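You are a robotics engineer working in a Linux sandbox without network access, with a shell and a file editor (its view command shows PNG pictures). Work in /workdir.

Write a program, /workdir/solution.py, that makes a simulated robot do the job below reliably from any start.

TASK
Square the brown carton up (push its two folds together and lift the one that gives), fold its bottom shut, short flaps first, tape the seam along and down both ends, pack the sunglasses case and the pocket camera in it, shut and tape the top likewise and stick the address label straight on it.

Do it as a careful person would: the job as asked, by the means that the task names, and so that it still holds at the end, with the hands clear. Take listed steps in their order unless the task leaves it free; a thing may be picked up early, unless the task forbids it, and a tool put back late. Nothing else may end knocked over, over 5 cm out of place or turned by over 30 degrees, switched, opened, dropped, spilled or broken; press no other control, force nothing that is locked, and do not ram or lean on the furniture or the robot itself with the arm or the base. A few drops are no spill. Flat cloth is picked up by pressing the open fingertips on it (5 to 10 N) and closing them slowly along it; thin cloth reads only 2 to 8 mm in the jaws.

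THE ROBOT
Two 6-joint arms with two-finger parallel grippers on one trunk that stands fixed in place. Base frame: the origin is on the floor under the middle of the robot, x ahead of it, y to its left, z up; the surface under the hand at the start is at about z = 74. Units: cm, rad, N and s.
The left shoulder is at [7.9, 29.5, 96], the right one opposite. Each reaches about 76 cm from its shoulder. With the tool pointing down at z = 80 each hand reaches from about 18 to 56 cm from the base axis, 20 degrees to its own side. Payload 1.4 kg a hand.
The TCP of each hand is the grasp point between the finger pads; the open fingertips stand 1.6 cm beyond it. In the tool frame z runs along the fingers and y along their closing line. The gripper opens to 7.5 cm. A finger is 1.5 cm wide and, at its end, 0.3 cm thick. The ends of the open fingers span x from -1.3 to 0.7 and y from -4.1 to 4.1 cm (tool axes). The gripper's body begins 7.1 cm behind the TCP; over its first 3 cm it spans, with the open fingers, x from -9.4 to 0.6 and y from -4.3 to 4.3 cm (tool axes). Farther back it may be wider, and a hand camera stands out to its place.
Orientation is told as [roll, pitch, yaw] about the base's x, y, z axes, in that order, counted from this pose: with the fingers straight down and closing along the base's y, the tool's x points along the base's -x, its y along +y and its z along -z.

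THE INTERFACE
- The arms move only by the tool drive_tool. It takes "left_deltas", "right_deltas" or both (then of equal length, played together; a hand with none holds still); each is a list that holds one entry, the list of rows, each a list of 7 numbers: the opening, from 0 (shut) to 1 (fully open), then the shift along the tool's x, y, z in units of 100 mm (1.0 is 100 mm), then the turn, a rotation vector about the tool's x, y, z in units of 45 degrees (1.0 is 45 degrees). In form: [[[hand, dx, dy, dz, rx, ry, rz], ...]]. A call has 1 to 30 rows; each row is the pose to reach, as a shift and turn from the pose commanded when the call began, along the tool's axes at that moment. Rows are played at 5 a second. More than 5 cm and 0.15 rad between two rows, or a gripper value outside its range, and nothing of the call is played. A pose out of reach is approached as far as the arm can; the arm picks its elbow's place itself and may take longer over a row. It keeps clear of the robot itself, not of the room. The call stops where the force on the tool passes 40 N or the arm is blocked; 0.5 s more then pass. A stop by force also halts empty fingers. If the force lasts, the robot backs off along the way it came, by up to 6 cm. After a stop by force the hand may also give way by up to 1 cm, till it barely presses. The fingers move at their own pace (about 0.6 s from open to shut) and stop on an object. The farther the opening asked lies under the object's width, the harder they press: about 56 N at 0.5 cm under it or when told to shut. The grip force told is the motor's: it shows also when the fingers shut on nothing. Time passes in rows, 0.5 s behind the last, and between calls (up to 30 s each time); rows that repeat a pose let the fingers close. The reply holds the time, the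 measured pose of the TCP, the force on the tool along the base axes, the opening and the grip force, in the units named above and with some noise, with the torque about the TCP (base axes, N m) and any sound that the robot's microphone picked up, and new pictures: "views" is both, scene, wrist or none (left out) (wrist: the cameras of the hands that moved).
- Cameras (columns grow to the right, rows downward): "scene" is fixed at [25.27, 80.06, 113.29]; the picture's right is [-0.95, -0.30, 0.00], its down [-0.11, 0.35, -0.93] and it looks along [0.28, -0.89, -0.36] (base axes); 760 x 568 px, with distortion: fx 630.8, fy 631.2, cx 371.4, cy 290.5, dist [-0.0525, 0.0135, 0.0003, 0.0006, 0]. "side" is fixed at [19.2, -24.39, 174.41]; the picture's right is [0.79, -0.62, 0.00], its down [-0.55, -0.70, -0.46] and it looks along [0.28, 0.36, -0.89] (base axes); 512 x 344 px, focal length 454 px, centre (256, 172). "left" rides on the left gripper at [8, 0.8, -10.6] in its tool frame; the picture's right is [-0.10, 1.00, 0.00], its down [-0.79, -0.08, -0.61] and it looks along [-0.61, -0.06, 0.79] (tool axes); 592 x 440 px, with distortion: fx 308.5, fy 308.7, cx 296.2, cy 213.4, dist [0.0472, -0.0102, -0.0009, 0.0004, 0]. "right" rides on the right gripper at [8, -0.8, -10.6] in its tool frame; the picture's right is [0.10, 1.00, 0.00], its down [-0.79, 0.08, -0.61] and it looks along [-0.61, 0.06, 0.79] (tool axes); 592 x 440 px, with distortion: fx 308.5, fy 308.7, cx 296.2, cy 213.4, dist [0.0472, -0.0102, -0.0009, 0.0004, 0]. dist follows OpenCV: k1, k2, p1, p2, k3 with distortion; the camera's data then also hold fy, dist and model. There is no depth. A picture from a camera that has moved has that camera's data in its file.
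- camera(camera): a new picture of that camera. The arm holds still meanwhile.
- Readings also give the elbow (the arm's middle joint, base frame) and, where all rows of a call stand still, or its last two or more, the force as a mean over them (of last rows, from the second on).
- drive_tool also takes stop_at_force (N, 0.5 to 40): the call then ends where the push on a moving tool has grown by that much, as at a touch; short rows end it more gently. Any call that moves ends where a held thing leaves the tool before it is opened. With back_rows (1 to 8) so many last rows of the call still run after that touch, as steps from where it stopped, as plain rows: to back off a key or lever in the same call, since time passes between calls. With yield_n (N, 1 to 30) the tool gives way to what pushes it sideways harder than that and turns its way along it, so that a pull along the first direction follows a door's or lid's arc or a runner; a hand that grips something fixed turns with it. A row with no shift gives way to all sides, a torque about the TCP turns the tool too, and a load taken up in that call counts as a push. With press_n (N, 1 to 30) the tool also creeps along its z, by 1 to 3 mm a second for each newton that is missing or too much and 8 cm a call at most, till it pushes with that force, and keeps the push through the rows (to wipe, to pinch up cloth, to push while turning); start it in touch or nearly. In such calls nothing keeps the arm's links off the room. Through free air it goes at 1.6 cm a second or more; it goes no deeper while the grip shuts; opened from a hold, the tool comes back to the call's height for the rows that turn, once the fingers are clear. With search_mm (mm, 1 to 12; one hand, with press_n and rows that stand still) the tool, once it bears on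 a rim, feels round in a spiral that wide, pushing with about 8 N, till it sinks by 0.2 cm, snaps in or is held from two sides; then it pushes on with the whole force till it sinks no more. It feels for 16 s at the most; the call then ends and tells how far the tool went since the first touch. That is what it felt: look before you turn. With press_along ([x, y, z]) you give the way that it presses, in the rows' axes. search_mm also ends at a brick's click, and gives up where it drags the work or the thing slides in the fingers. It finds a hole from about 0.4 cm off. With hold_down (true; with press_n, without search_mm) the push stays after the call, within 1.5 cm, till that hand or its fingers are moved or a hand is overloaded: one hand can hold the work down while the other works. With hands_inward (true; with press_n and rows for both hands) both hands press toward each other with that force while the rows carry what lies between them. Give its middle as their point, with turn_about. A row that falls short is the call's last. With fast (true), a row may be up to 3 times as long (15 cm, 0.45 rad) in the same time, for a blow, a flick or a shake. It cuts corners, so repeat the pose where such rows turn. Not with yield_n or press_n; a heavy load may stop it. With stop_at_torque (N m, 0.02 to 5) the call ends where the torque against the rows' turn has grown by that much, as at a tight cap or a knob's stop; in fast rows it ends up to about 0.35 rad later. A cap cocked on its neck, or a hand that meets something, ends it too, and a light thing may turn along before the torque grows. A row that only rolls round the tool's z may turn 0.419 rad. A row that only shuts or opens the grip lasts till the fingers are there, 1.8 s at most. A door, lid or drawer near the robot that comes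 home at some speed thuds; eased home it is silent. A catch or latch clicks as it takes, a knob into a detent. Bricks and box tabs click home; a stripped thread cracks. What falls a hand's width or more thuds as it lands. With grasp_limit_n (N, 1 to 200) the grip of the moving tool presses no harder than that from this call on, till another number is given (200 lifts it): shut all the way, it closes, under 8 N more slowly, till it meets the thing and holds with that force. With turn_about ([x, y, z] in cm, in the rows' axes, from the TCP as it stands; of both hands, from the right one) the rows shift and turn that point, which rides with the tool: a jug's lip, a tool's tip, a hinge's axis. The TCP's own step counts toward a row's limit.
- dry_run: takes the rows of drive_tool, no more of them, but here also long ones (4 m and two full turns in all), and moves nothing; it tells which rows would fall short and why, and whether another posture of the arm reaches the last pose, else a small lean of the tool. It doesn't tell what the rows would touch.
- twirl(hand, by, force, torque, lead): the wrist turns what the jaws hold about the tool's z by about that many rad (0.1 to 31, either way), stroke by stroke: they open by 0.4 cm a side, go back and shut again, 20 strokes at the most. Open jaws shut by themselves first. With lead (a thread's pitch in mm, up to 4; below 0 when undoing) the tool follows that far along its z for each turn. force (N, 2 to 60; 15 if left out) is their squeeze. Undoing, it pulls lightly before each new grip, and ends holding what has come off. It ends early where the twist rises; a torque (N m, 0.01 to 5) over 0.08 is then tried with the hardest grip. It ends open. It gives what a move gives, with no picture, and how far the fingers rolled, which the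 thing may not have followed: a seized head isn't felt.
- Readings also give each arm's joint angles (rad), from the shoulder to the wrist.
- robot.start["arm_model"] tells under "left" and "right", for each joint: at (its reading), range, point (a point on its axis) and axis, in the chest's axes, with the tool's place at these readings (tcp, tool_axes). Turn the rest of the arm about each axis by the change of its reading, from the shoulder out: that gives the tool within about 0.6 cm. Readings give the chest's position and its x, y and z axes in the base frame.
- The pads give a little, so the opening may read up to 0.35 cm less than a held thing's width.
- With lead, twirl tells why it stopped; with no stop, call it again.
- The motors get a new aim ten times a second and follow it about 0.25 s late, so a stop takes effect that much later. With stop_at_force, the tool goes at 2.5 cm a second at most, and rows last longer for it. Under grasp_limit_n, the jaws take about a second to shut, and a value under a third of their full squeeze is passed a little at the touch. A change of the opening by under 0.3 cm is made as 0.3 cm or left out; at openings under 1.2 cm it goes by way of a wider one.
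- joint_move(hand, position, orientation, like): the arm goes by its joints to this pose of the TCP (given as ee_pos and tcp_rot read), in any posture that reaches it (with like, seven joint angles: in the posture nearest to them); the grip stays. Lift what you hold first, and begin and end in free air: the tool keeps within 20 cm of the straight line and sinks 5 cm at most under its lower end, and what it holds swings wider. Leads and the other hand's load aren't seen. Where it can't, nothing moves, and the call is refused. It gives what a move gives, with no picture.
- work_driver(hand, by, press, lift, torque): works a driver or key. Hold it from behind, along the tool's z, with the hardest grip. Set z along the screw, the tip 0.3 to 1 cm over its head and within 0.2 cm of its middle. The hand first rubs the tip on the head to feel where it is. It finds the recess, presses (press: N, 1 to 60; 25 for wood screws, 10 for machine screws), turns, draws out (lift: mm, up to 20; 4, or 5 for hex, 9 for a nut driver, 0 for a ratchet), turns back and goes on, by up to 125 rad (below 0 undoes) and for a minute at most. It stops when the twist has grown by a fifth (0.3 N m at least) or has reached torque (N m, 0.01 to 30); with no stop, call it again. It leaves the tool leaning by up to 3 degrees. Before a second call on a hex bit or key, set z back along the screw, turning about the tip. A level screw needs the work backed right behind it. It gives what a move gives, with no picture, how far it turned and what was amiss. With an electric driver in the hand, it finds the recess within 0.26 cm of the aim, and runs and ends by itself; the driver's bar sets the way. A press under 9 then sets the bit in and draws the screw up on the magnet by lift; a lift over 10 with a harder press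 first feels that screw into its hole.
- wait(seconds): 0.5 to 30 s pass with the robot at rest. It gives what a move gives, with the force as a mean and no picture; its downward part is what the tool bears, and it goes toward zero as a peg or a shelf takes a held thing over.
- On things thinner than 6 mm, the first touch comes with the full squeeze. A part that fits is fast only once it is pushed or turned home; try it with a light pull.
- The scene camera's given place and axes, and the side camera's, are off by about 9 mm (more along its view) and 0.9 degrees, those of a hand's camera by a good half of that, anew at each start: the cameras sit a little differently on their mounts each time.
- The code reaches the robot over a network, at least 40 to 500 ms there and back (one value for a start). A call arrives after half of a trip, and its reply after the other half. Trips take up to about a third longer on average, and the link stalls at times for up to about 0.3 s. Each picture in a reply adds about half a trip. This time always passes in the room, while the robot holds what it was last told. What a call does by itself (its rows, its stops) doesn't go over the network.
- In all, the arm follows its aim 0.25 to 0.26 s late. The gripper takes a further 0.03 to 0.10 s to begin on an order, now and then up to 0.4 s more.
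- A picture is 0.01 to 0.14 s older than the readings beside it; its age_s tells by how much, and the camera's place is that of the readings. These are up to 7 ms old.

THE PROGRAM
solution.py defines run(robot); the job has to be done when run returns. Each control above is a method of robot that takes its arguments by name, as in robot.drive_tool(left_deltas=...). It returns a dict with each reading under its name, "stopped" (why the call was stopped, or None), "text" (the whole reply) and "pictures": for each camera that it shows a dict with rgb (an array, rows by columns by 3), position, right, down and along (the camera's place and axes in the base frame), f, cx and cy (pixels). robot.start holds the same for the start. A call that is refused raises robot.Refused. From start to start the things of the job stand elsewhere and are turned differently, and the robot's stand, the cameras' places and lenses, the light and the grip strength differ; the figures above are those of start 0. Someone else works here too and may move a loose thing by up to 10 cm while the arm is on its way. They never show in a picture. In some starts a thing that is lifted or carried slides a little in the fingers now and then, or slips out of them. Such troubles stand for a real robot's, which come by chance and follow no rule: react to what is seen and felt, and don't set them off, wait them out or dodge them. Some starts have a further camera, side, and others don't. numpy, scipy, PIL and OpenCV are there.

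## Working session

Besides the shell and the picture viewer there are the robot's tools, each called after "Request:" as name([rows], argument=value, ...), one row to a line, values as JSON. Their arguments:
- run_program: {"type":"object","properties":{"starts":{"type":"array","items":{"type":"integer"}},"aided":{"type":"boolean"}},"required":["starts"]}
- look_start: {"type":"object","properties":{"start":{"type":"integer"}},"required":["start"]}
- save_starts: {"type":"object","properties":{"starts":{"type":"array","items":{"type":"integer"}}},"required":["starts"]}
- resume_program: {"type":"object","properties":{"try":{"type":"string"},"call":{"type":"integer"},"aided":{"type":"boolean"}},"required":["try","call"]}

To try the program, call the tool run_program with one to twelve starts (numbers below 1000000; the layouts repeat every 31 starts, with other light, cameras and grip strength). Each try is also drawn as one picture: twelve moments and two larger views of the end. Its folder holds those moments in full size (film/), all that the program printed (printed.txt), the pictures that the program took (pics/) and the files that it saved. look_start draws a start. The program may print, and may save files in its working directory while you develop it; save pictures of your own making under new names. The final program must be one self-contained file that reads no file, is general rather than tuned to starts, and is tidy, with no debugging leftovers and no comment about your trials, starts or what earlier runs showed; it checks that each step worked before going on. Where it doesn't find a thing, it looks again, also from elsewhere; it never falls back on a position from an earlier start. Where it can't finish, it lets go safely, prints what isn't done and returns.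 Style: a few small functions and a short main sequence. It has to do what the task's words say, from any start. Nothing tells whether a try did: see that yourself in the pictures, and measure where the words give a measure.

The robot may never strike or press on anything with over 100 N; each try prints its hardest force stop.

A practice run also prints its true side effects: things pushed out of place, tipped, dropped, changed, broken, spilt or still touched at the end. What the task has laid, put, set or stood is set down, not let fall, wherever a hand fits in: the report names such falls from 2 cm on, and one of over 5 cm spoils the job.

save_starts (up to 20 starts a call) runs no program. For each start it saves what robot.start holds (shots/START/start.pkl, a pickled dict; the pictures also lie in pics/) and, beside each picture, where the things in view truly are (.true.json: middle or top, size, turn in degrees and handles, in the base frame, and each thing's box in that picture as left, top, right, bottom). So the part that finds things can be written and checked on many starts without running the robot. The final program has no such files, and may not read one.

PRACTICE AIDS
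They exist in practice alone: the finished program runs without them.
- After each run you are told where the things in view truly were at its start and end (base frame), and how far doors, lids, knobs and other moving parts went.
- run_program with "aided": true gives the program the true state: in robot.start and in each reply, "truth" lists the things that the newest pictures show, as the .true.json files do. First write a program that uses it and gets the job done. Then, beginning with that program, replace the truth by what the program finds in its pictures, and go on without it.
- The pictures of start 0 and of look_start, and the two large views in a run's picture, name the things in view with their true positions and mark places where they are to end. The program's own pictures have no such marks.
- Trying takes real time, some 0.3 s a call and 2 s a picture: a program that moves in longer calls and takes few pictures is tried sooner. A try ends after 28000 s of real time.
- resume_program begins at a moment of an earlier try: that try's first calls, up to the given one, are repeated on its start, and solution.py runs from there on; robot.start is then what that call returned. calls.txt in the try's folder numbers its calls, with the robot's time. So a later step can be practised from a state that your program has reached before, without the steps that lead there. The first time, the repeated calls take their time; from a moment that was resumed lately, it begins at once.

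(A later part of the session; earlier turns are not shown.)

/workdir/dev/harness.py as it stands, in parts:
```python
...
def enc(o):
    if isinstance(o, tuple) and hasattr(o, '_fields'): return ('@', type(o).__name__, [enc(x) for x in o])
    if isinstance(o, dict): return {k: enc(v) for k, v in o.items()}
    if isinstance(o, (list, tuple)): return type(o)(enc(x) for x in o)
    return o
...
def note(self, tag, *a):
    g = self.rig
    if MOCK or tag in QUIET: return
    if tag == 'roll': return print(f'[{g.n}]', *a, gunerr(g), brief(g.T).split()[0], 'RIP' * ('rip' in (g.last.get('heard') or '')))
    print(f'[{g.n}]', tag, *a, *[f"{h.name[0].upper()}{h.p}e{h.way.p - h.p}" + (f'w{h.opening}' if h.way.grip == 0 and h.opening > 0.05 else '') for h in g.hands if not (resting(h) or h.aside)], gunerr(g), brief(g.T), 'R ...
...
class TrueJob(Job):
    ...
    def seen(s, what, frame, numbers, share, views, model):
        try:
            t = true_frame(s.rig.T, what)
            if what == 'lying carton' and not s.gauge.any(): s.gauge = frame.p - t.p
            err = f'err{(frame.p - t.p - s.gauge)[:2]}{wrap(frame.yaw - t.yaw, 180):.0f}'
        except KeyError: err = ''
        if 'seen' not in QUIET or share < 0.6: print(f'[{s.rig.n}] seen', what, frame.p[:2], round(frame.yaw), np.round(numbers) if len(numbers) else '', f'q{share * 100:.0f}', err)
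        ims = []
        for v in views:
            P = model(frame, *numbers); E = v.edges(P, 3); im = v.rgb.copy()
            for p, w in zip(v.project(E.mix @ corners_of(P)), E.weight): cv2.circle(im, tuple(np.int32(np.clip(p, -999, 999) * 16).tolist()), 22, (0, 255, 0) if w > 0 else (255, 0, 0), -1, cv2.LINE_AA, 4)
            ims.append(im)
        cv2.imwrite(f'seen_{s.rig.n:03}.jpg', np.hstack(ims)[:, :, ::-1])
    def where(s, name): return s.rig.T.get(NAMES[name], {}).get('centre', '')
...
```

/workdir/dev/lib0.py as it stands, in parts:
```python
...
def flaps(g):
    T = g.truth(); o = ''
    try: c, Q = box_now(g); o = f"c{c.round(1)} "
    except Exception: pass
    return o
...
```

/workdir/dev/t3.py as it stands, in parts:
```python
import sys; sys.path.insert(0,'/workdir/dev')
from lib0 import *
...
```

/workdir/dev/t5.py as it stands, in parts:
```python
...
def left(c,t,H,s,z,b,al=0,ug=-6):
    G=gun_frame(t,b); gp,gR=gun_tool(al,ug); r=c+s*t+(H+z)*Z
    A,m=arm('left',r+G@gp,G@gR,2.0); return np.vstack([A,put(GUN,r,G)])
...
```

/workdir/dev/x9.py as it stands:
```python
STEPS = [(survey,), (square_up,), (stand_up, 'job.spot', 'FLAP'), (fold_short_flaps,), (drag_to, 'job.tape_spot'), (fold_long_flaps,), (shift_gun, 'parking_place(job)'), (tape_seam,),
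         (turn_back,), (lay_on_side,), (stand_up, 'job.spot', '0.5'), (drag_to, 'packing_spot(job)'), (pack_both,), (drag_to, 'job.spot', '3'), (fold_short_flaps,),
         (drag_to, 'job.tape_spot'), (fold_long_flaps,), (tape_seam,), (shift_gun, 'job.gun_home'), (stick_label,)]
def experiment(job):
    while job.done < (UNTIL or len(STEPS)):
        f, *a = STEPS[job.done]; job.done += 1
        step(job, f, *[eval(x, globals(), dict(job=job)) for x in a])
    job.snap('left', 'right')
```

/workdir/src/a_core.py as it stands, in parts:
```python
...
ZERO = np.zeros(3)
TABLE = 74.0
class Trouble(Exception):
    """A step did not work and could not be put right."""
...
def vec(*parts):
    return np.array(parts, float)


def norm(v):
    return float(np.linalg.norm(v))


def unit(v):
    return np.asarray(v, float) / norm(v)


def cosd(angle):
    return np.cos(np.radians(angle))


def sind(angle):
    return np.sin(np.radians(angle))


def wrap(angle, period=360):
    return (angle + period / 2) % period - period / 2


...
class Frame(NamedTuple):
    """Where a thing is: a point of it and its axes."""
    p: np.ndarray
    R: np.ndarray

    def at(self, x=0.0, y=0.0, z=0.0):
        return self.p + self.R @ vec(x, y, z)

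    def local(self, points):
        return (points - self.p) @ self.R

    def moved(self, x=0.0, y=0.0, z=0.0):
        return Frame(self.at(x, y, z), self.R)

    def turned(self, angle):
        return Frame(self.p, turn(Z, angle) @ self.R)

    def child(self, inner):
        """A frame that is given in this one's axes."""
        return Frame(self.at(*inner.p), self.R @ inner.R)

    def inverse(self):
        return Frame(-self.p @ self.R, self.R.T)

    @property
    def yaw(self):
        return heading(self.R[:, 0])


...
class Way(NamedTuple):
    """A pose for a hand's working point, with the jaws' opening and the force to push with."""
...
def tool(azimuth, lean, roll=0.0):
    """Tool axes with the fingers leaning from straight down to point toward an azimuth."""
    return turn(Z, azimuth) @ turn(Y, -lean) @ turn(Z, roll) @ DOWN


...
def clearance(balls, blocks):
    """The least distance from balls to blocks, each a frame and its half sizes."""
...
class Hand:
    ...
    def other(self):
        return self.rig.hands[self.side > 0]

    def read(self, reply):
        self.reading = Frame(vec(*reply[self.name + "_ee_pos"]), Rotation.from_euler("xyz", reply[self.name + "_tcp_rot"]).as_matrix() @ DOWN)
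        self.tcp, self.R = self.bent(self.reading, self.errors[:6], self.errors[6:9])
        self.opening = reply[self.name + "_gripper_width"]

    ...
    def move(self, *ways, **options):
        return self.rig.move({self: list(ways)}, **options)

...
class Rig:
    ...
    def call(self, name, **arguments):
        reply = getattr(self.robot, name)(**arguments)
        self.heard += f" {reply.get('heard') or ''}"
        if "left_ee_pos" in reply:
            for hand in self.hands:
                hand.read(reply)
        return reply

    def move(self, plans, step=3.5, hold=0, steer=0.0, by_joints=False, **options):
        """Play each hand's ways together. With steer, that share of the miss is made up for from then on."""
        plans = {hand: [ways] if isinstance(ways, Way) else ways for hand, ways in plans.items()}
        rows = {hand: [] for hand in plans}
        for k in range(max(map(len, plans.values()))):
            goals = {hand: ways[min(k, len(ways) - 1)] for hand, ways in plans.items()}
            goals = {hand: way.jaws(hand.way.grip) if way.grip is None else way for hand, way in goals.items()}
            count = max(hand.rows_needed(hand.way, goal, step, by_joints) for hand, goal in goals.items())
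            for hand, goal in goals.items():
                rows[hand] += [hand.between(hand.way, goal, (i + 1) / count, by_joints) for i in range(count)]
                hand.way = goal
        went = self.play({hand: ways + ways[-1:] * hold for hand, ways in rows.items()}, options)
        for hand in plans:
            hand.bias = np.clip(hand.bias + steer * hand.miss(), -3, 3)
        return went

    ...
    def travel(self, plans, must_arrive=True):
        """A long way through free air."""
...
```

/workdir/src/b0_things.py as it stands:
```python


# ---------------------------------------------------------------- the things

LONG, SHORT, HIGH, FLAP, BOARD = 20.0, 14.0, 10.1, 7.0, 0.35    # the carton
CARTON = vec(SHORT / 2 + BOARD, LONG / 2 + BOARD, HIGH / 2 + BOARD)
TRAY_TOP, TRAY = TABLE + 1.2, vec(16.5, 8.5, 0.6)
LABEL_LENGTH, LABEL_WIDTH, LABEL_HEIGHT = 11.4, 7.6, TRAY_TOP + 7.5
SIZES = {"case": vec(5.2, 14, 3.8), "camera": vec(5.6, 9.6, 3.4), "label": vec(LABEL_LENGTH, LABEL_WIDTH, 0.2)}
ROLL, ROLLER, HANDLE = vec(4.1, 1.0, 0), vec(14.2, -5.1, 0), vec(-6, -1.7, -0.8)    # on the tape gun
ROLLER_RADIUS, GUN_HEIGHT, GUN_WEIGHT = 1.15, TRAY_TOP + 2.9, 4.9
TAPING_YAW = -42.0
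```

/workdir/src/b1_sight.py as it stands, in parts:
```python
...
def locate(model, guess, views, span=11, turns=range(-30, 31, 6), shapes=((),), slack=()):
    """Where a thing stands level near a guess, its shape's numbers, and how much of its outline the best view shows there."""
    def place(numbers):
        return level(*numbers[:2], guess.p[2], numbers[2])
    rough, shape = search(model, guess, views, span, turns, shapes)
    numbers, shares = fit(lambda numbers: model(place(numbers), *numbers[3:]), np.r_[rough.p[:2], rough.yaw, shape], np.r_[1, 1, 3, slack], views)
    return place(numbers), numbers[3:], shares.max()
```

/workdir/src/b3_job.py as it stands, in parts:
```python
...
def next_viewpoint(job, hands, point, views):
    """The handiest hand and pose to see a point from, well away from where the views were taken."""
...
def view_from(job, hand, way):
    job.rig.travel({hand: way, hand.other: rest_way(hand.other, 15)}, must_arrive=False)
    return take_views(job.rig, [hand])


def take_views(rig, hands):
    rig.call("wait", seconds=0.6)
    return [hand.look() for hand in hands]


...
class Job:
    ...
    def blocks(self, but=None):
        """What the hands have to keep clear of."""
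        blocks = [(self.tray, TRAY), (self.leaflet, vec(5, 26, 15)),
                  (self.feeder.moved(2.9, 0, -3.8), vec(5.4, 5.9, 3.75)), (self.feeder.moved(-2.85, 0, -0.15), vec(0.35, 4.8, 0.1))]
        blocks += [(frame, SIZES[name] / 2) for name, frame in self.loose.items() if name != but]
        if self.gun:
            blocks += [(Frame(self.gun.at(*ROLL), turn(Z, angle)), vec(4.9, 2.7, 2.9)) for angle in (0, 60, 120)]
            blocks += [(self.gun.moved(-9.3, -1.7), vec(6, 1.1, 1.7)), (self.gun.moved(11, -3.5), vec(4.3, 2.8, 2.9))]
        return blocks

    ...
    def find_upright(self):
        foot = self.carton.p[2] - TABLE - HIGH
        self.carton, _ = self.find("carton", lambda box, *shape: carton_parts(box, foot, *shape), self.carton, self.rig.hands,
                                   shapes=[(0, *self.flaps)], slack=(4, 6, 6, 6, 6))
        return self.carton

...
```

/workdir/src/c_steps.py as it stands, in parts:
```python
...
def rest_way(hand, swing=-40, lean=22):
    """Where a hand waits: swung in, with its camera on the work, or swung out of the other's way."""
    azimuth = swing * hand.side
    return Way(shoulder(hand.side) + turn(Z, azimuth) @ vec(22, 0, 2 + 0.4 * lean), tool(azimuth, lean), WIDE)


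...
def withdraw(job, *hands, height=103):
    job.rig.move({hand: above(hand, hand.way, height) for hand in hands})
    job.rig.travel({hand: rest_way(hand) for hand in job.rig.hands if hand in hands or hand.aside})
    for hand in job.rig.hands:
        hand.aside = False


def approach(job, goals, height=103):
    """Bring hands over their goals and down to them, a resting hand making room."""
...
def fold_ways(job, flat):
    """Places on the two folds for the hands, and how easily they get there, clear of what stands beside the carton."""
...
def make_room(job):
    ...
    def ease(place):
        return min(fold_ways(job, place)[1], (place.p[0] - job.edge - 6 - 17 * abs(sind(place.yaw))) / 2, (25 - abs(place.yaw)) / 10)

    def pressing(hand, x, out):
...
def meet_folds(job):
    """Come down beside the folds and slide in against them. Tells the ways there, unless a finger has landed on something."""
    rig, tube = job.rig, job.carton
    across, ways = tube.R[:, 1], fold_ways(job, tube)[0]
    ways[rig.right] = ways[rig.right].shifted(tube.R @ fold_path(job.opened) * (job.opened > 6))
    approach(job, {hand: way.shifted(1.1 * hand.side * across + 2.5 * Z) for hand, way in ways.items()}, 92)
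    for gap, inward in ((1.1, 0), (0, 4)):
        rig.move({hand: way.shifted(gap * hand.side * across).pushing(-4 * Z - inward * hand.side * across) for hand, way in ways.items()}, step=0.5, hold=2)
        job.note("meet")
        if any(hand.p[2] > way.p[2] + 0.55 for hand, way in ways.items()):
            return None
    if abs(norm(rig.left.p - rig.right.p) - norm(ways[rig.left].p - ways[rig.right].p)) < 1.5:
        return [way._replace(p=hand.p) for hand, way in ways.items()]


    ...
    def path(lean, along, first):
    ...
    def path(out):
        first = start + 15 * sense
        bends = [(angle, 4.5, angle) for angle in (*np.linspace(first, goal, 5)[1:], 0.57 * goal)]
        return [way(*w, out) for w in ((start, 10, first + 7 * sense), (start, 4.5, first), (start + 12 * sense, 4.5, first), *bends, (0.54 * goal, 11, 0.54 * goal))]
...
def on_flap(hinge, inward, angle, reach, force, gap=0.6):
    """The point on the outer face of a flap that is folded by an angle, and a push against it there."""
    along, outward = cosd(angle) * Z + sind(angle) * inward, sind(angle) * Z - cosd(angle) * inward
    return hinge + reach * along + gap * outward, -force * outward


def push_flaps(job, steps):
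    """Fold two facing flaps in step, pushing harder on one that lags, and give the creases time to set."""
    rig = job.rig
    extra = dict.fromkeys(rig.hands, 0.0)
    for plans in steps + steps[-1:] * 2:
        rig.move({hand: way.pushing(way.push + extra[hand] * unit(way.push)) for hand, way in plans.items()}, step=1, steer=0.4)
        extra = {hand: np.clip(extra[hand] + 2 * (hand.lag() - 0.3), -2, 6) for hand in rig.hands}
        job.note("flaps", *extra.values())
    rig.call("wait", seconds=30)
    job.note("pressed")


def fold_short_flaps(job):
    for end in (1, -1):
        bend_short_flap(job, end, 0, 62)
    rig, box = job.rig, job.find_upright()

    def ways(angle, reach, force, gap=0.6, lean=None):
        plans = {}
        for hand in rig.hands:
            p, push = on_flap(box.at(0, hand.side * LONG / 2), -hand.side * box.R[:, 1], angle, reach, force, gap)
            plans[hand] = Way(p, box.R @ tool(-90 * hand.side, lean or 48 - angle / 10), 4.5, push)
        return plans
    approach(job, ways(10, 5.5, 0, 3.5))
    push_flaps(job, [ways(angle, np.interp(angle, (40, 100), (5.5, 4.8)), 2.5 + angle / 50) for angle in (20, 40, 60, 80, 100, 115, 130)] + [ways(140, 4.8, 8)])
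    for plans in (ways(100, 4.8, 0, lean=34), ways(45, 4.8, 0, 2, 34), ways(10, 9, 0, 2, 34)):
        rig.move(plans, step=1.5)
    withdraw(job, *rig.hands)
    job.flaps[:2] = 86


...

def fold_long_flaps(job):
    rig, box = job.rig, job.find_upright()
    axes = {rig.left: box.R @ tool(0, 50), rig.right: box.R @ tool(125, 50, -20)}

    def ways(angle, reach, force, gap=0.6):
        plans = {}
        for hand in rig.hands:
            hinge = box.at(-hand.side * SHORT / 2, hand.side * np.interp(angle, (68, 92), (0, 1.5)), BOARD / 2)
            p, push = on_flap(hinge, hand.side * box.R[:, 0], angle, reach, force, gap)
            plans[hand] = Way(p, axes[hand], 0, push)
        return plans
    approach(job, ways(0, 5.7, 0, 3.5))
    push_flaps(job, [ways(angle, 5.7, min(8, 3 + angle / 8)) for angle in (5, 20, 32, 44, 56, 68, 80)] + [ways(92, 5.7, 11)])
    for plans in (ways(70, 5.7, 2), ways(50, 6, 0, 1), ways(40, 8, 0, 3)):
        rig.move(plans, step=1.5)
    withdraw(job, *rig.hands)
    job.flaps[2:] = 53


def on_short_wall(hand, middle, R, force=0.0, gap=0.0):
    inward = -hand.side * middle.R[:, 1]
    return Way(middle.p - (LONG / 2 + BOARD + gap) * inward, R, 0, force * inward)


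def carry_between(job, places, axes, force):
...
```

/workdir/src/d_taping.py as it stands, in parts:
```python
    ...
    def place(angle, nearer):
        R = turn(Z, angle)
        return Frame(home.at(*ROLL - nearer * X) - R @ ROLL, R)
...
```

```bash
cd /workdir && dev/o 200 065_start29 | tail -45
```

```text
[186] seen carton [38.4 -0.1] -42 [-1. 89. 87. 3. -1.] q55 err[-0. -0.3]-1
[189] seen carton [38.5 0.1] -42 [-2. 86. 85. 3. -1.] q53 err[0. -0.1]-1
[192] seen carton [38.6 0.1] -43 [-1. 90. 82. 2. -2.] q70 err[0.2 -0.1]-2
[196] flaps -0.9 -1.23 L[33.5 4.7 97.1]e[-0.1 0.1 -0.1] R[43.4 -4.8 96.9]e[0.4 0. 0.1] C[33.7,5.7,86.1]y-131t90 bbf=5 btf=1 fbf=9 ltf=1 lw=88 rbf=89
[197] flaps -0.91 -0.52 L[34.1 4.2 96.1]e[0.4 -0.4 0.7] R[43.2 -4.3 96.8]e[-0.4 0.6 0. ] C[34.3,5.9,86.1]y-132t90 bbf=12 btf=1 fbf=15 ltf=1 lw=87 rbf=89
[198] flaps -0.46 -0.45 L[34.2 4.1 94.9]e[1.2 -1. 1.5] R[42.2 -3.4 96.2]e[-0.3 0.4 0.2] C[34.4,5.7,86.1]y-132t90 bbf=29 btf=2 fbf=18 ltf=1 lw=87 rbf=89
[199] flaps -0.88 -1.33 L[34.3 4. 93.5]e[1.8 -1.6 2.3] R[41.5 -2.9 94.9]e[-0.3 0.6 0.9] C[35.3,5.4,86.1]y-134t90 bbf=51 btf=3 fbf=15 ltf=1 lw=87 rbf=89
[200] flaps -2 -2 L[34.7 3.8 92.4]e[2. -2. 2.6] R[40.7 -2.3 93.9]e[-0.1 0.6 1. ] C[36.0,4.8,86.1]y-135t90 bbf=69 btf=3 fbf=9 ftf=-1 ltf=1 lw=87 rbf=89
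[201] flaps -2 -2 L[37.3 1.5 93.5]e[-0.1 -0.1 0.5] R[38.2 -1.4 92.3]e[1.9 0.1 1.6] C[41.7,3.6,86.1]y-150t90 bbf=33 btf=1 fbf=5 ftf=-1 ltf=1 lw=87 rbf=89
[202] flaps -2 -2 L[38. 1.5 92.5]e[0.1 0.1 0.4] R[38.4 -1.2 91.8]e[0.9 -0.3 1. ] C[41.9,3.4,86.5]y-150t91 bbf=38 btf=1 fbf=5 ftf=-1 ltf=1 lw=87 rbf=89
[203] flaps -2 -2 L[37. 3.4 89.1]e[1.7 -1.3 2.6] R[38.7 -1.6 90.8]e[-0.1 -0.3 0.9] C[42.4,2.8,86.9]y-150t93 bbf=48 btf=5 fbf=4 ftf=-1 ltf=1 lw=87 rbf=100
[204] flaps -2 -2 L[37.3 3.2 88.6]e[1.4 -1.2 3. ] R[38.7 -1.7 90.8]e[-0.1 -0.2 0.9] C[42.4,2.7,86.9]y-150t93 bbf=48 btf=5 fbf=4 ftf=-1 ltf=1 lw=87 rbf=100
[205] flaps -2 -2 L[37.7 2.7 88.8]e[1.1 -0.7 2.9] R[38.8 -1.7 90.8]e[-0.2 -0.2 0.9] C[42.4,2.7,86.9]y-150t93 bbf=48 btf=5 fbf=4 ftf=-1 ltf=1 lw=88 rbf=101
[206] pressed L[37.7 2.8 88.8]e[1.1 -0.7 2.9] R[38.8 -1.7 90.8]e[-0.2 -0.2 0.9] C[42.5,2.6,86.9]y-150t93 bbf=48 btf=5 fbf=4 ftf=-1 ltf=1 lw=88 rbf=101
[211] == fold_long_flaps C[41.8,4.0,86.1]y-151t90 bbf=33 btf=1 fbf=4 lbf=89 ltf=1 lw=87 rbf=89
[214] seen tape gun [42.8 43.5] 0 q66 err[0.3 0.3]0
[219] gun gripped L[37.2 41.7 75.6]e[-0.1 0.1 0.1]w2.18 C[41.8,4.0,86.1]y-151t90 bbf=33 btf=1 fbf=4 lbf=89 ltf=1 lw=87 rbf=89
[224] gun released L[32.8 50.9 82.1]e[0.3 0.1 0.6] C[41.8,4.0,86.1]y-151t90 bbf=33 btf=1 fbf=4 lbf=89 ltf=1 lw=87 rbf=89
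[226] == shift_gun C[41.8,4.0,86.1]y-151t90 bbf=33 btf=1 fbf=4 lbf=89 ltf=1 lw=87 rbf=89
[229] seen carton [44.9 -3.2] -64 [1. 87. 86. 40. 68.] q49 err[0.1 -0.2]-3
[232] seen carton [44.8 -3.2] -64 [1. 89. 86. 38. 59.] q56 err[0. -0.2]-3
[235] seen carton [43.6 -0.1] -42 [-2. 86. 86. 45. 53.] q52 err[-1.1 2.9]19
[238] seen carton [43.7 -1.6] -76 [5. 87. 86. 53. 54.] q49 err[-1.1 1.4]-15
[241] seen carton [44.7 -3.2] -61 [1. 87. 86. 76. 58.] q75 err[-0.1 -0.2]-0
[245] seen tape gun [37.5 47.3] -56 q41 err[0.4 0.6]-1
[248] seen tape gun [37.6 47.1] -55 q54 err[0.4 0.3]0
[251] seen tape gun [37.5 47.1] -55 q58 err[0.3 0.4]-0
[254] seen tape gun [37.5 47.1] -55 q61 err[0.3 0.4]-0
[259] gun gripped L[32.7 51.1 75.7]e[-0. 0. -0.]w2.18 C[41.8,4.0,86.1]y-151t90 bbf=33 btf=1 fbf=4 lbf=89 ltf=1 lw=87 rbf=89
[266] flaps held L[52.9 10.6 99.2]e[0.1 0.1 -0.7]w2.18 R[38. -7. 90.]e[0.5 0.4 1.8] g[0.3 0.4 -0.4] C[44.6,4.5,86.1]y-150t90 bbf=29 btf=2 fbf=4 lbf=89 ltf=1 lw=87 rbf=89
[267] STOP None ['left hand out of reach, approached as far as the arm can: row 2 (row 2: the arm is stretched; short by 1.6 cm and 0.0 rad)']
[271] -1 1.15 45 [-1.1 -0.1 -1.6] g[0.4 0.4 -0.4] C[44.6,4.6,86.1]y-150t90
[272] 1.67 -1.63 43.33 [-0.8 1.7 -5.3] g[0.2 0.2 -0.4] C[44.6,4.6,86.1]y-150t90
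[273] 4.33 -1.63 41.67 [-0.3 3.6 -5. ] g[0.1 0.1 -0.5] C[44.6,4.6,86.1]y-150t90
[274] 7 -1.63 40 [-0.1 6.6 -5. ] g[0.1 0.1 -0.4] C[44.6,4.6,86.1]y-150t90
[275] 8 -1.63 38 [-0.1 7.2 -5.3] g[0. 0.1 -0.4] C[44.6,4.6,86.1]y-150t90
[276] 9 -1.63 38 [-0.1 8. -5.1] g[-0. 0.1 -0.4] C[45.0,4.8,86.1]y-150t90
[277] 10 -1.63 38 [0.2 9.5 -3.8] g[0. 0.1 -0.3] C[45.0,4.8,86.1]y-150t90
[278] 11 -1.63 38 [0. 9.6 -3.7] g[-0. 0. -0.3] C[45.0,4.8,86.1]y-150t90
[279] 12 -1.63 38 [-0.1 10.4 -2.8] g[-0. 0. -0.3] C[45.0,4.8,86.1]y-150t90
[280] 13 -1.63 38 [-0.4 11.1 -2.2] g[0.1 0. -0.3] C[45.0,4.8,86.1]y-150t90
[281] STOP None ['left hand out of reach, approached as far as the arm can: row 1 (row 1: the arm is stretched; short by 1.3 cm and 0.0 rad)']
[281] 14 -1.63 38 [-0.4 11.1 -2.2] g[0.1 0. -0.3] C[45.0,4.8,86.1]y-150t90
[282] 15 -1.63 38 [-2.1 10.1 -3.1] g[-0.1 0.1 -0.3] C[45.0,4.8,86.1]y-150t90
| <run_path>.Trouble: the tape gun did not find the carton's far edge | raise Trouble("the tape gun did not find the carton's far edge") | File "solution.py", line 1317, in roll_along_top | ~~~~~~~~~~
```

```bash
cd /workdir && dev/o 170 065_start29 'pinched|seen|flaps .*[lr]bf=(.|..|1..) .*rbf|== ' | head -40; dev/tr 065_start29 176 180 | cut -c1-150; tail -3 runs/065_start29/calls.txt | cut -c1-200
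```

```text
# 065_start29
[62] seen tape gun [42.8 43.5] 1 q65 err[-0.1 -0.3]1
[66] seen tray [40.4 -23.3] 14 q68 err[-1.3 -1. ]-1
[67] == survey C[38.1,20.6,74.2]y-58t0 lw=2
[70] seen lying carton [37.7 20. ] 31 [2.] q78 err[0. 0.]-1
[81] seen lying carton [38.7 19.2] -2 [2.] q83 err[1. -0.8]-34
[110] seen lying carton [36.7 2.1] -8 [82.] q60 err[0.1 2.2]-0
[113] seen lying carton [36.4 0.7] -8 [88.] q79 err[-0.1 0.8]-0
[114] == square_up C[36.9,0.5,74.2]y-98t0 btf=-1 ltf=1 lw=92
[118] pinched R[27.7 1.4 92.2]e[-0.2 0.1 -0.2]w0.31 C[34.7,1.1,75.4]y-99t9 bbf=-14 btf=-1 ftf=5 ltf=1 lw=91
[124] == stand_up C[29.5,1.0,86.1]y-90t90 bbf=-1 btf=-1 ftf=1 ltf=1
[127] seen carton [36.6 0.1] 0 [-3. 1. -1. 5. 0.] q67 err[0.2 -0.3]-0
[131] pinched right 28 R[34.9 9.5 95.6]e[0.1 -0.3 -0.1]w2.65 C[29.5,0.8,86.1]y-90t90 bbf=-1 btf=-1 ftf=1 lbf=2 ltf=1
[140] seen carton [36.9 0.1] 1 [-2. 30. 0. 4. 0.] q66 err[0.2 -0.4]-0
[144] pinched left 28 L[35.4 -9.1 95.6]e[0.2 0.1 -0.1]w2.38 C[29.9,1.0,86.1]y-89t90 bbf=-1 ftf=1 lbf=29 ltf=1
[153] seen carton [36.6 -0.2] 2 [-0. 31. 28. 1. 0.] q76 err[-0.2 -0.3]-1
[156] flaps -1.89 -1.88 L[36.1 7.7 96.7]e[0.3 0.8 -0.2] R[36.6 -8.1 96.8]e[0.3 -0.8 -0.3] C[30.0,0.5,86.1]y-87t90 bbf=-1 ftf=1 lbf=29 ltf=1 lw=88 rbf=28
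[157] flaps -2 -2 L[36.2 6.5 95.8]e[0.2 0.2 -0.1] R[36.8 -7. 95.8]e[0.1 -0.1 -0.1] C[30.0,0.5,86.1]y-87t90 bbf=-1 ftf=1 lbf=40 ltf=1 lw=88 rbf=34
[158] flaps -1.96 -2 L[36.4 5.5 94.6]e[0.1 0. -0.4] R[36.9 -5.8 94.7]e[-0.1 -0.1 -0.4] C[30.2,0.4,86.1]y-87t90 bbf=-1 btf=1 lbf=54 ltf=1 lw=88 rbf=48
[159] flaps -1.73 -1.18 L[36.4 4.7 93. ]e[0. 0.2 -0.5] R[36.9 -5. 93.4]e[-0.1 -0.4 -0.8] C[30.2,0.4,86.1]y-87t90 bbf=-1 btf=1 lbf=73 ltf=1 lw=88 rbf=65
[160] flaps -1.34 -0.72 L[36.6 4.7 91.3]e[-0.1 0.3 -0.5] R[37. -5. 91.3]e[-0.1 -0.3 -0.5] C[30.2,0.4,86.1]y-87t90 bbf=-1 btf=1 lbf=91 ltf=1 lw=88 rbf=87
[161] flaps -2 -1.61 L[36.8 5.6 89.7]e[-0.3 -0.4 -0. ] R[36.8 -6. 89.7]e[0. 0.4 -0. ] C[30.2,0.4,86.1]y-87t90 bbf=-1 btf=1 lbf=112 ltf=1 lw=88 rbf=110
[162] flaps -2 -2 L[36.8 5.9 88.5]e[-0.3 -0.1 -0. ] R[36.7 -6.5 88.6]e[0.1 0.3 -0.1] C[30.2,0.4,86.1]y-87t90 bbf=-1 btf=1 lbf=126 ltf=1 lw=88 rbf=126
[163] flaps -2 -2 L[36.3 7.1 87.1]e[0.2 -0.9 0.7] R[36.6 -7.4 87.2]e[0.2 0.8 0.6] C[30.2,0.4,86.1]y-87t90 bbf=-1 btf=1 lbf=148 ltf=1 lw=88 rbf=147
[164] flaps -2 -2 L[36.3 7.1 87.1]e[0.2 -0.9 0.7] R[36.6 -7.4 87.2]e[0.3 0.8 0.6] C[30.2,0.4,86.1]y-87t90 bbf=-1 btf=1 lbf=148 ltf=1 lw=88 rbf=147
[165] flaps -2 -2 L[36.3 7.2 87.1]e[0.2 -0.9 0.7] R[36.6 -7.4 87.2]e[0.3 0.8 0.6] C[30.2,0.4,86.1]y-87t90 bbf=-1 btf=1 lbf=148 ltf=1 lw=89 rbf=147
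[171] == fold_short_flaps C[30.1,0.4,86.1]y-87t90 bbf=-1 btf=1 ltf=1 lw=88 rbf=89
[174] seen carton [37. -0.3] 4 [-3. 91. 90. 4. -1.] q67 err[0.1 -0.4]1
[183] == drag_to C[33.6,5.7,86.1]y-131t90 bbf=-1 btf=1 ltf=1 lw=88 rbf=89
[186] seen carton [38.4 -0.1] -42 [-1. 89. 87. 3. -1.] q55 err[-0. -0.3]-1
[189] seen carton [38.5 0.1] -42 [-2. 86. 85. 3. -1.] q53 err[0. -0.1]-1
[192] seen carton [38.6 0.1] -43 [-1. 90. 82. 2. -2.] q70 err[0.2 -0.1]-2
[196] flaps -0.9 -1.23 L[33.5 4.7 97.1]e[-0.1 0.1 -0.1] R[43.4 -4.8 96.9]e[0.4 0. 0.1] C[33.7,5.7,86.1]y-131t90 bbf=5 btf=1 fbf=9 ltf=1 lw=88 rbf=89
[197] flaps -0.91 -0.52 L[34.1 4.2 96.1]e[0.4 -0.4 0.7] R[43.2 -4.3 96.8]e[-0.4 0.6 0. ] C[34.3,5.9,86.1]y-132t90 bbf=12 btf=1 fbf=15 ltf=1 lw=87 rbf=89
[198] flaps -0.46 -0.45 L[34.2 4.1 94.9]e[1.2 -1. 1.5] R[42.2 -3.4 96.2]e[-0.3 0.4 0.2] C[34.4,5.7,86.1]y-132t90 bbf=29 btf=2 fbf=18 ltf=1 lw=87 rbf=89
[199] flaps -0.88 -1.33 L[34.3 4. 93.5]e[1.8 -1.6 2.3] R[41.5 -2.9 94.9]e[-0.3 0.6 0.9] C[35.3,5.4,86.1]y-134t90 bbf=51 btf=3 fbf=15 ltf=1 lw=87 rbf=89
[200] flaps -2 -2 L[34.7 3.8 92.4]e[2. -2. 2.6] R[40.7 -2.3 93.9]e[-0.1 0.6 1. ] C[36.0,4.8,86.1]y-135t90 bbf=69 btf=3 fbf=9 ftf=-1 ltf=1 lw=87 rbf=89
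[201] flaps -2 -2 L[37.3 1.5 93.5]e[-0.1 -0.1 0.5] R[38.2 -1.4 92.3]e[1.9 0.1 1.6] C[41.7,3.6,86.1]y-150t90 bbf=33 btf=1 fbf=5 ftf=-1 ltf=1 lw=87 rbf=89
[202] flaps -2 -2 L[38. 1.5 92.5]e[0.1 0.1 0.4] R[38.4 -1.2 91.8]e[0.9 -0.3 1. ] C[41.9,3.4,86.5]y-150t91 bbf=38 btf=1 fbf=5 ftf=-1 ltf=1 lw=87 rbf=89
[203] flaps -2 -2 L[37. 3.4 89.1]e[1.7 -1.3 2.6] R[38.7 -1.6 90.8]e[-0.1 -0.3 0.9] C[42.4,2.8,86.9]y-150t93 bbf=48 btf=5 fbf=4 ftf=-1 ltf=1 lw=87 rbf=100
176 t326 L[ 26.7  35.8 108.2]F[-1  0  0]w7.5 R[ 44.5  -1.5 102.3]F[2 1 1]w5.1 [30.1, 0.4, 86.1] -87.0 90 bbf=-1 btf=1 lbf=90 ltf=1 lw=88 rbf=89  
177 t328 L[ 26.7  35.8 108.2]F[0 1 0]w7.5 R[44.5 -1.6 98. ]F[1 1 0]w5.1 [30.1, 0.4, 86.1] -87.0 90 bbf=-1 btf=1 lbf=90 ltf=1 lw=88 rbf=89  
178 t332 L[ 26.7  35.8 108.2]F[ 1 -1 -1]w7.5 R[44.5 -1.7 98.2]F[-1  1  1]w0.3 [30.1, 0.4, 86.1] -86.0 90 bbf=-1 btf=1 lbf=90 ltf=1 lw=88 rbf=89  
179 t334 L[ 26.7  35.8 108.2]F[0 0 1]w7.5 R[41.8 -5.6 98.4]F[ 1  0 -2]w0.3 [33.6, 5.7, 86.1] -131.0 90 bbf=-1 btf=1 lbf=90 ltf=1 lw=88 rbf=89  
180 t336 L[ 26.7  35.8 108.2]F[1 0 0]w7.5 R[41.8 -5.6 98.5]F[1 1 1]w3.5 [33.6, 5.7, 86.1] -131.0 90 bbf=-1 btf=1 lbf=90 ltf=1 lw=88 rbf=89  
280 524.6 s drive_tool
281 525.5 s drive_tool
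282 527.2 s drive_tool
```

```bash
cd /workdir && cat > dev/ed.py <<'EOF'
import re
def sub(f, a, b):
    p='/workdir/'+f; s=open(p).read()
    assert s.count(a)==1, (f, s.count(a), a[:70])
    open(p,'w').write(s.replace(a,b))
def fn(f, name, new):
    """replace a top-level function or a method (by its indentation)"""
    p='/workdir/'+f; s=open(p).read()
    m=list(re.finditer(r'^((?:    )?)def '+name+r'\(.*\n(?:(?:\1    .*)?\n)*', s, re.M)); assert len(m)==1,(name,len(m)); m=m[0]
    tail=m[0][len(m[0].rstrip('\n')):]
    open(p,'w').write(s[:m.start()]+(new.strip('\n')+tail if new.strip() else '')+s[m.end():])
EOF
python3 - <<'EOF'
import sys; sys.path.insert(0,'/workdir/dev')
from ed import *
A='src/a_core.py'; C='src/c_steps.py'; J='src/b3_job.py'
fn(A,'lag','')
fn(A,'miss','''
    def miss(self, firmly=False):
        """By how much the hand is off its way. Unless firmly, the direction it pushes in is left out."""
        miss = self.way.p - self.p
        return miss if firmly or not self.way.push.any() else miss - miss @ unit(self.way.push) * unit(self.way.push)
''')
sub(A,'steer=0.0, by_joints=False, **options','steer=0.0, firmly=False, by_joints=False, **options')
sub(A,'steer * hand.miss(), -3','steer * hand.miss(firmly), -3')
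fn(C,'push_flaps','')
sub(C,'''    push_flaps(job, [ways(angle, np.interp(angle, (40, 100), (5.5, 4.8)), 2.5 + angle / 50) for angle in (20, 40, 60, 80, 100, 115, 130)] + [ways(140, 4.8, 8)])
''','''    for angle in range(20, 131, 10):
        rig.move(ways(angle, np.interp(angle, (40, 100), (5.5, 4.8)), np.interp(angle, (25, 60, 130), (0, 2.5, 3.5))), step=1, steer=0.5, firmly=True)
        job.note("flaps")
    rig.move(ways(140, 4.8, 6), step=1)
    rig.call("wait", seconds=30)
    job.note("pressed")
''')
fn(C,'fold_long_flaps','''
def fold_long_flaps(job):
    """Bend one flap at a time. The other hand backs the carton, low on the facing flap, or on its wall once that is folded."""
    rig, box = job.rig, job.find_upright()
    axes = {rig.left: box.R @ tool(0, 50), rig.right: box.R @ tool(125, 50, -20)}

    def way(hand, angle, reach, force=0.0, gap=0.6):
        p, push = on_flap(box.at(-hand.side * SHORT / 2, 0, BOARD / 2), hand.side * box.R[:, 0], angle, reach, force, gap)
        return Way(p, axes[hand], 0, push)
    approach(job, {hand: way(hand, 0, 5.5, gap=3.5) for hand in rig.hands})
    for hand, start, goal, backing in ((rig.right, 0, 54, (0, 2.8)), (rig.left, 0, 90, (28, 2.5)), (rig.right, 27, 90, (0, -1.5))):
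        rig.move({hand: way(hand, start, 5.5, gap=2.5), hand.other: way(hand.other, *backing, gap=2.5)}, step=1.5, hold=1, steer=0.8)
        for angle in range(start, goal + 1, 9):
            force = 0.2 * min(angle - start, 11 + 0.28 * angle)
            rig.move({hand: way(hand, angle, 5.5, force + 3 * (angle == 90)), hand.other: way(hand.other, *backing, force * cosd(angle))},
                     step=1, steer=0.6, firmly=True)
            job.note("flaps")
        rig.call("wait", seconds=goal / 3 - 15)
        job.note("pressed")
        hand.bias = hand.other.bias = ZERO
        hand.move(way(hand, 0.5 * goal, 5.5), way(hand, 0, 5.5, gap=2.5), step=1.5)
    withdraw(job, *rig.hands)
    job.flaps[2:] = 53
''')
sub(C,'''        job.note("meet")
        if any(hand.p[2] > way.p[2] + 0.55 for hand, way in ways.items()):
            return None
    if abs(norm(rig.left.p - rig.right.p) - norm(ways[rig.left].p - ways[rig.right].p)) < 1.5:
''','''        job.note("meet")
    apart = norm(rig.left.p - rig.right.p) - norm(ways[rig.left].p - ways[rig.right].p)
    if abs(apart) < 1.5 and all(hand.p[2] < way.p[2] + 0.55 for hand, way in ways.items()):
''')
sub(C,'''        return min(fold_ways(job, place)[1], (place.p[0] - job.edge - 6 - 17 * abs(sind(place.yaw))) / 2, (25 - abs(place.yaw)) / 10)
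''','''        return min(fold_ways(job, place)[1], job.room_around(place.moved(y=-SHORT / 2), (HIGH / 2 + FLAP, (LONG + SHORT) / 2)) / 0.6,
                   (place.p[0] - job.edge - 6 - 17 * abs(sind(place.yaw))) / 2, (25 - abs(place.yaw)) / 10)
''')
sub(J,'blocks = [(self.tray, TRAY), (self.leaflet','blocks = [*self.boards(), (self.leaflet')
fn(J,'is_free','''
    def boards(self):
        return [(self.tray, TRAY), (self.gun_home.moved(0.7, 0, TABLE + TRAY[2] - GUN_HEIGHT), GUN_BOARD)]

    def room_around(self, spot, half):
        """How far a rectangle on the table is from the tray and the tape gun's board."""
        grid = itertools.product(np.linspace(-half[0], half[0], 7), np.linspace(-half[1], half[1], 9), TRAY[2:])
        return clearance(np.pad(spot.p + np.array(list(grid)) @ spot.R.T, ((0, 0), (0, 1))), self.boards())

    def is_free(self, spot, from_edge, from_tray):
        """Whether the carton can stand on a spot."""
        return spot.p[0] >= self.edge + from_edge and self.room_around(spot, CARTON) > from_tray
''')
sub('src/b0_things.py','TRAY_TOP, TRAY = TABLE + 1.2, vec(16.5, 8.5, 0.6)','TRAY_TOP, TRAY, GUN_BOARD = TABLE + 1.2, vec(16.5, 8.5, 0.6), vec(16.5, 7.5, 0.6)')
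fn(J,'find','''
    def find(self, what, model, guess, hands, enough=0.62, **options):
        """Look for a thing from one place after another, till it is plain or two looks agree. Two hands look first from where they rest."""
        views, aim = [], guess
        for _ in range(7):
            views += view_from(self, *next_viewpoint(self, hands, aim.p, views)) if views or len(hands) == 1 else take_views(self.rig, hands)
            frame, shape, share = locate(model, guess, views[-3:], **options)
            self.seen(what, frame, shape, share, views[-3:], model)
            if share > enough or share > 0.45 and aim is not guess and frame.near(aim, 0.7, 4):
                self.rig.travel({hand: rest_way(hand) for hand in self.rig.hands})
                return frame, shape
            aim = frame if share > 0.35 else guess
        raise Trouble(f"the {what} was not found")
''')
sub(A,'''    @property
    def yaw(self):''','''    def near(self, other, distance, angle):
        return norm((self.p - other.p)[:2]) < distance and abs(wrap(self.yaw - other.yaw)) < angle

    @property
    def yaw(self):''')
H='dev/harness.py'
sub(H,'''        cv2.imwrite(f'seen_''','''        with open('views.pkl', 'ab') as f: pickle.dump((s.rig.n, what, enc(frame), numbers, share, dict(s.rig.T), [dict(jpg=cv2.imencode('.png', v.rgb)[1], camera=enc(v.camera), focal=v.focal, centre=v.centre, grey=v.hand.grey) for v in views]), f)
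        cv2.imwrite(f'seen_''')
EOF
Q=flaps dev/mk x9.py && TAGS=room dev/mock 2>&1 | cut -c1-150 | tail -52; df -h /workdir | tail -1
```

```text
0 room 0.3 0.9 [-2. -1.  0.] 0.0
1 room 1.0 1.0 [0. 0. 0.] 0.0
2 room 0.0 1.0 [0. 0. 0.] -9.0
3 room 0.3 1.0 [ 0. -2.  0.] 0.0
8 room -0.4 1.0 [-6. -1.  0.] 9.5
9 room 0.7 1.0 [-4.  0.  0.] 0.0
10 room -3.1 1.0 [-8.  0.  0.] -11.0
11 room -0.8 1.0 [-10.  -1.   0.] 0.0
16 room -1.0 0.1 [2. 0. 0.] 0.0
17 room -2.2 0.2 [-14.   1.   0.] 2.0
18 room -1.9 0.3 [2. 1. 0.] 0.0
19 room -0.8 1.0 [-8.  0.  0.] 0.0
28 room -1.4 -0.0 [-10.   0.   0.] 0.0
29 room -1.9 1.0 [0. 0. 0.] -32.0
30 room -0.4 1.0 [-10.  -2.   0.] 0.0
4 room -1.7 1.0 [-4. -3.  0.] -6.0
5 room 0.2 1.0 [-2.  1.  0.] 0.0
6 room -0.6 1.0 [-8.  0.  0.] 0.0
7 room 0.2 0.5 [-2.  0.  0.] 0.6
12 room -0.5 1.0 [-4. -1.  0.] 0.0
13 room -2.6 1.0 [-4.  0.  0.] -18.0
14 room -1.6 -0.1 [-14.   1.   0.] 0.0
15 room 0.3 1.0 [ 0. -1.  0.] 0.0
20 room -0.6 1.0 [-2. -2.  0.] 0.0
21 room -1.0 1.0 [-2. -3.  0.] -5.0
22 room 0.6 1.0 [0. 0. 0.] 9.5
23 room -2.7 1.0 [-4. -4.  0.] -10.0
24 room 0.8 1.0 [ 0. -1.  0.] 0.0
25 room -0.7 0.4 [ 4. -1.  0.] 0.0
26 room -0.0 1.0 [ 4. -2.  0.] 4.0
27 room 0.2 1.0 [ 0. -1.  0.] 0.0
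calls 530 seconds 879.8
grip_gun l.things 31 4:-0.2@1249 14:-0.2@1249 21:-0.2@1249 0:-0.1@1249 1:-0.1@1249
tape_seam arms 30 0:0.4@1374 3:0.4@1374 5:0.4@1374 14:0.4@1374 17:0.4@1374
pack r.reach 2 0:-5.4@1427 9:2.0@1427
pack r.things 2 0:-0.6@1427 23:-0.3@1427
hold_flaps r.deck 11 1:0.4@1343 2:0.4@1343 6:0.4@1343 9:0.4@1343 15:0.4@1343
stand_up r.deck 9 3:-0.4@1059 30:-0.4@1059 5:-0.3@1059 6:-0.3@1059 17:-0.3@1060
fold_long_flaps r.reach 1 8:0.2@1161
hold_beside_seam r.reach 1 8:0.1@1352
tape_seam r.reach 1 8:0.1@1377
square_up l.things 1 15:-0.0@1028
make_room r.deck 1 19:0.5@946
meet_folds r.deck 1 19:0.0@960
/dev/vda        252G  1.7G   80G   3% /
```

```bash
cd /workdir && dev/mk x9.py
```

```text
(no output)
```

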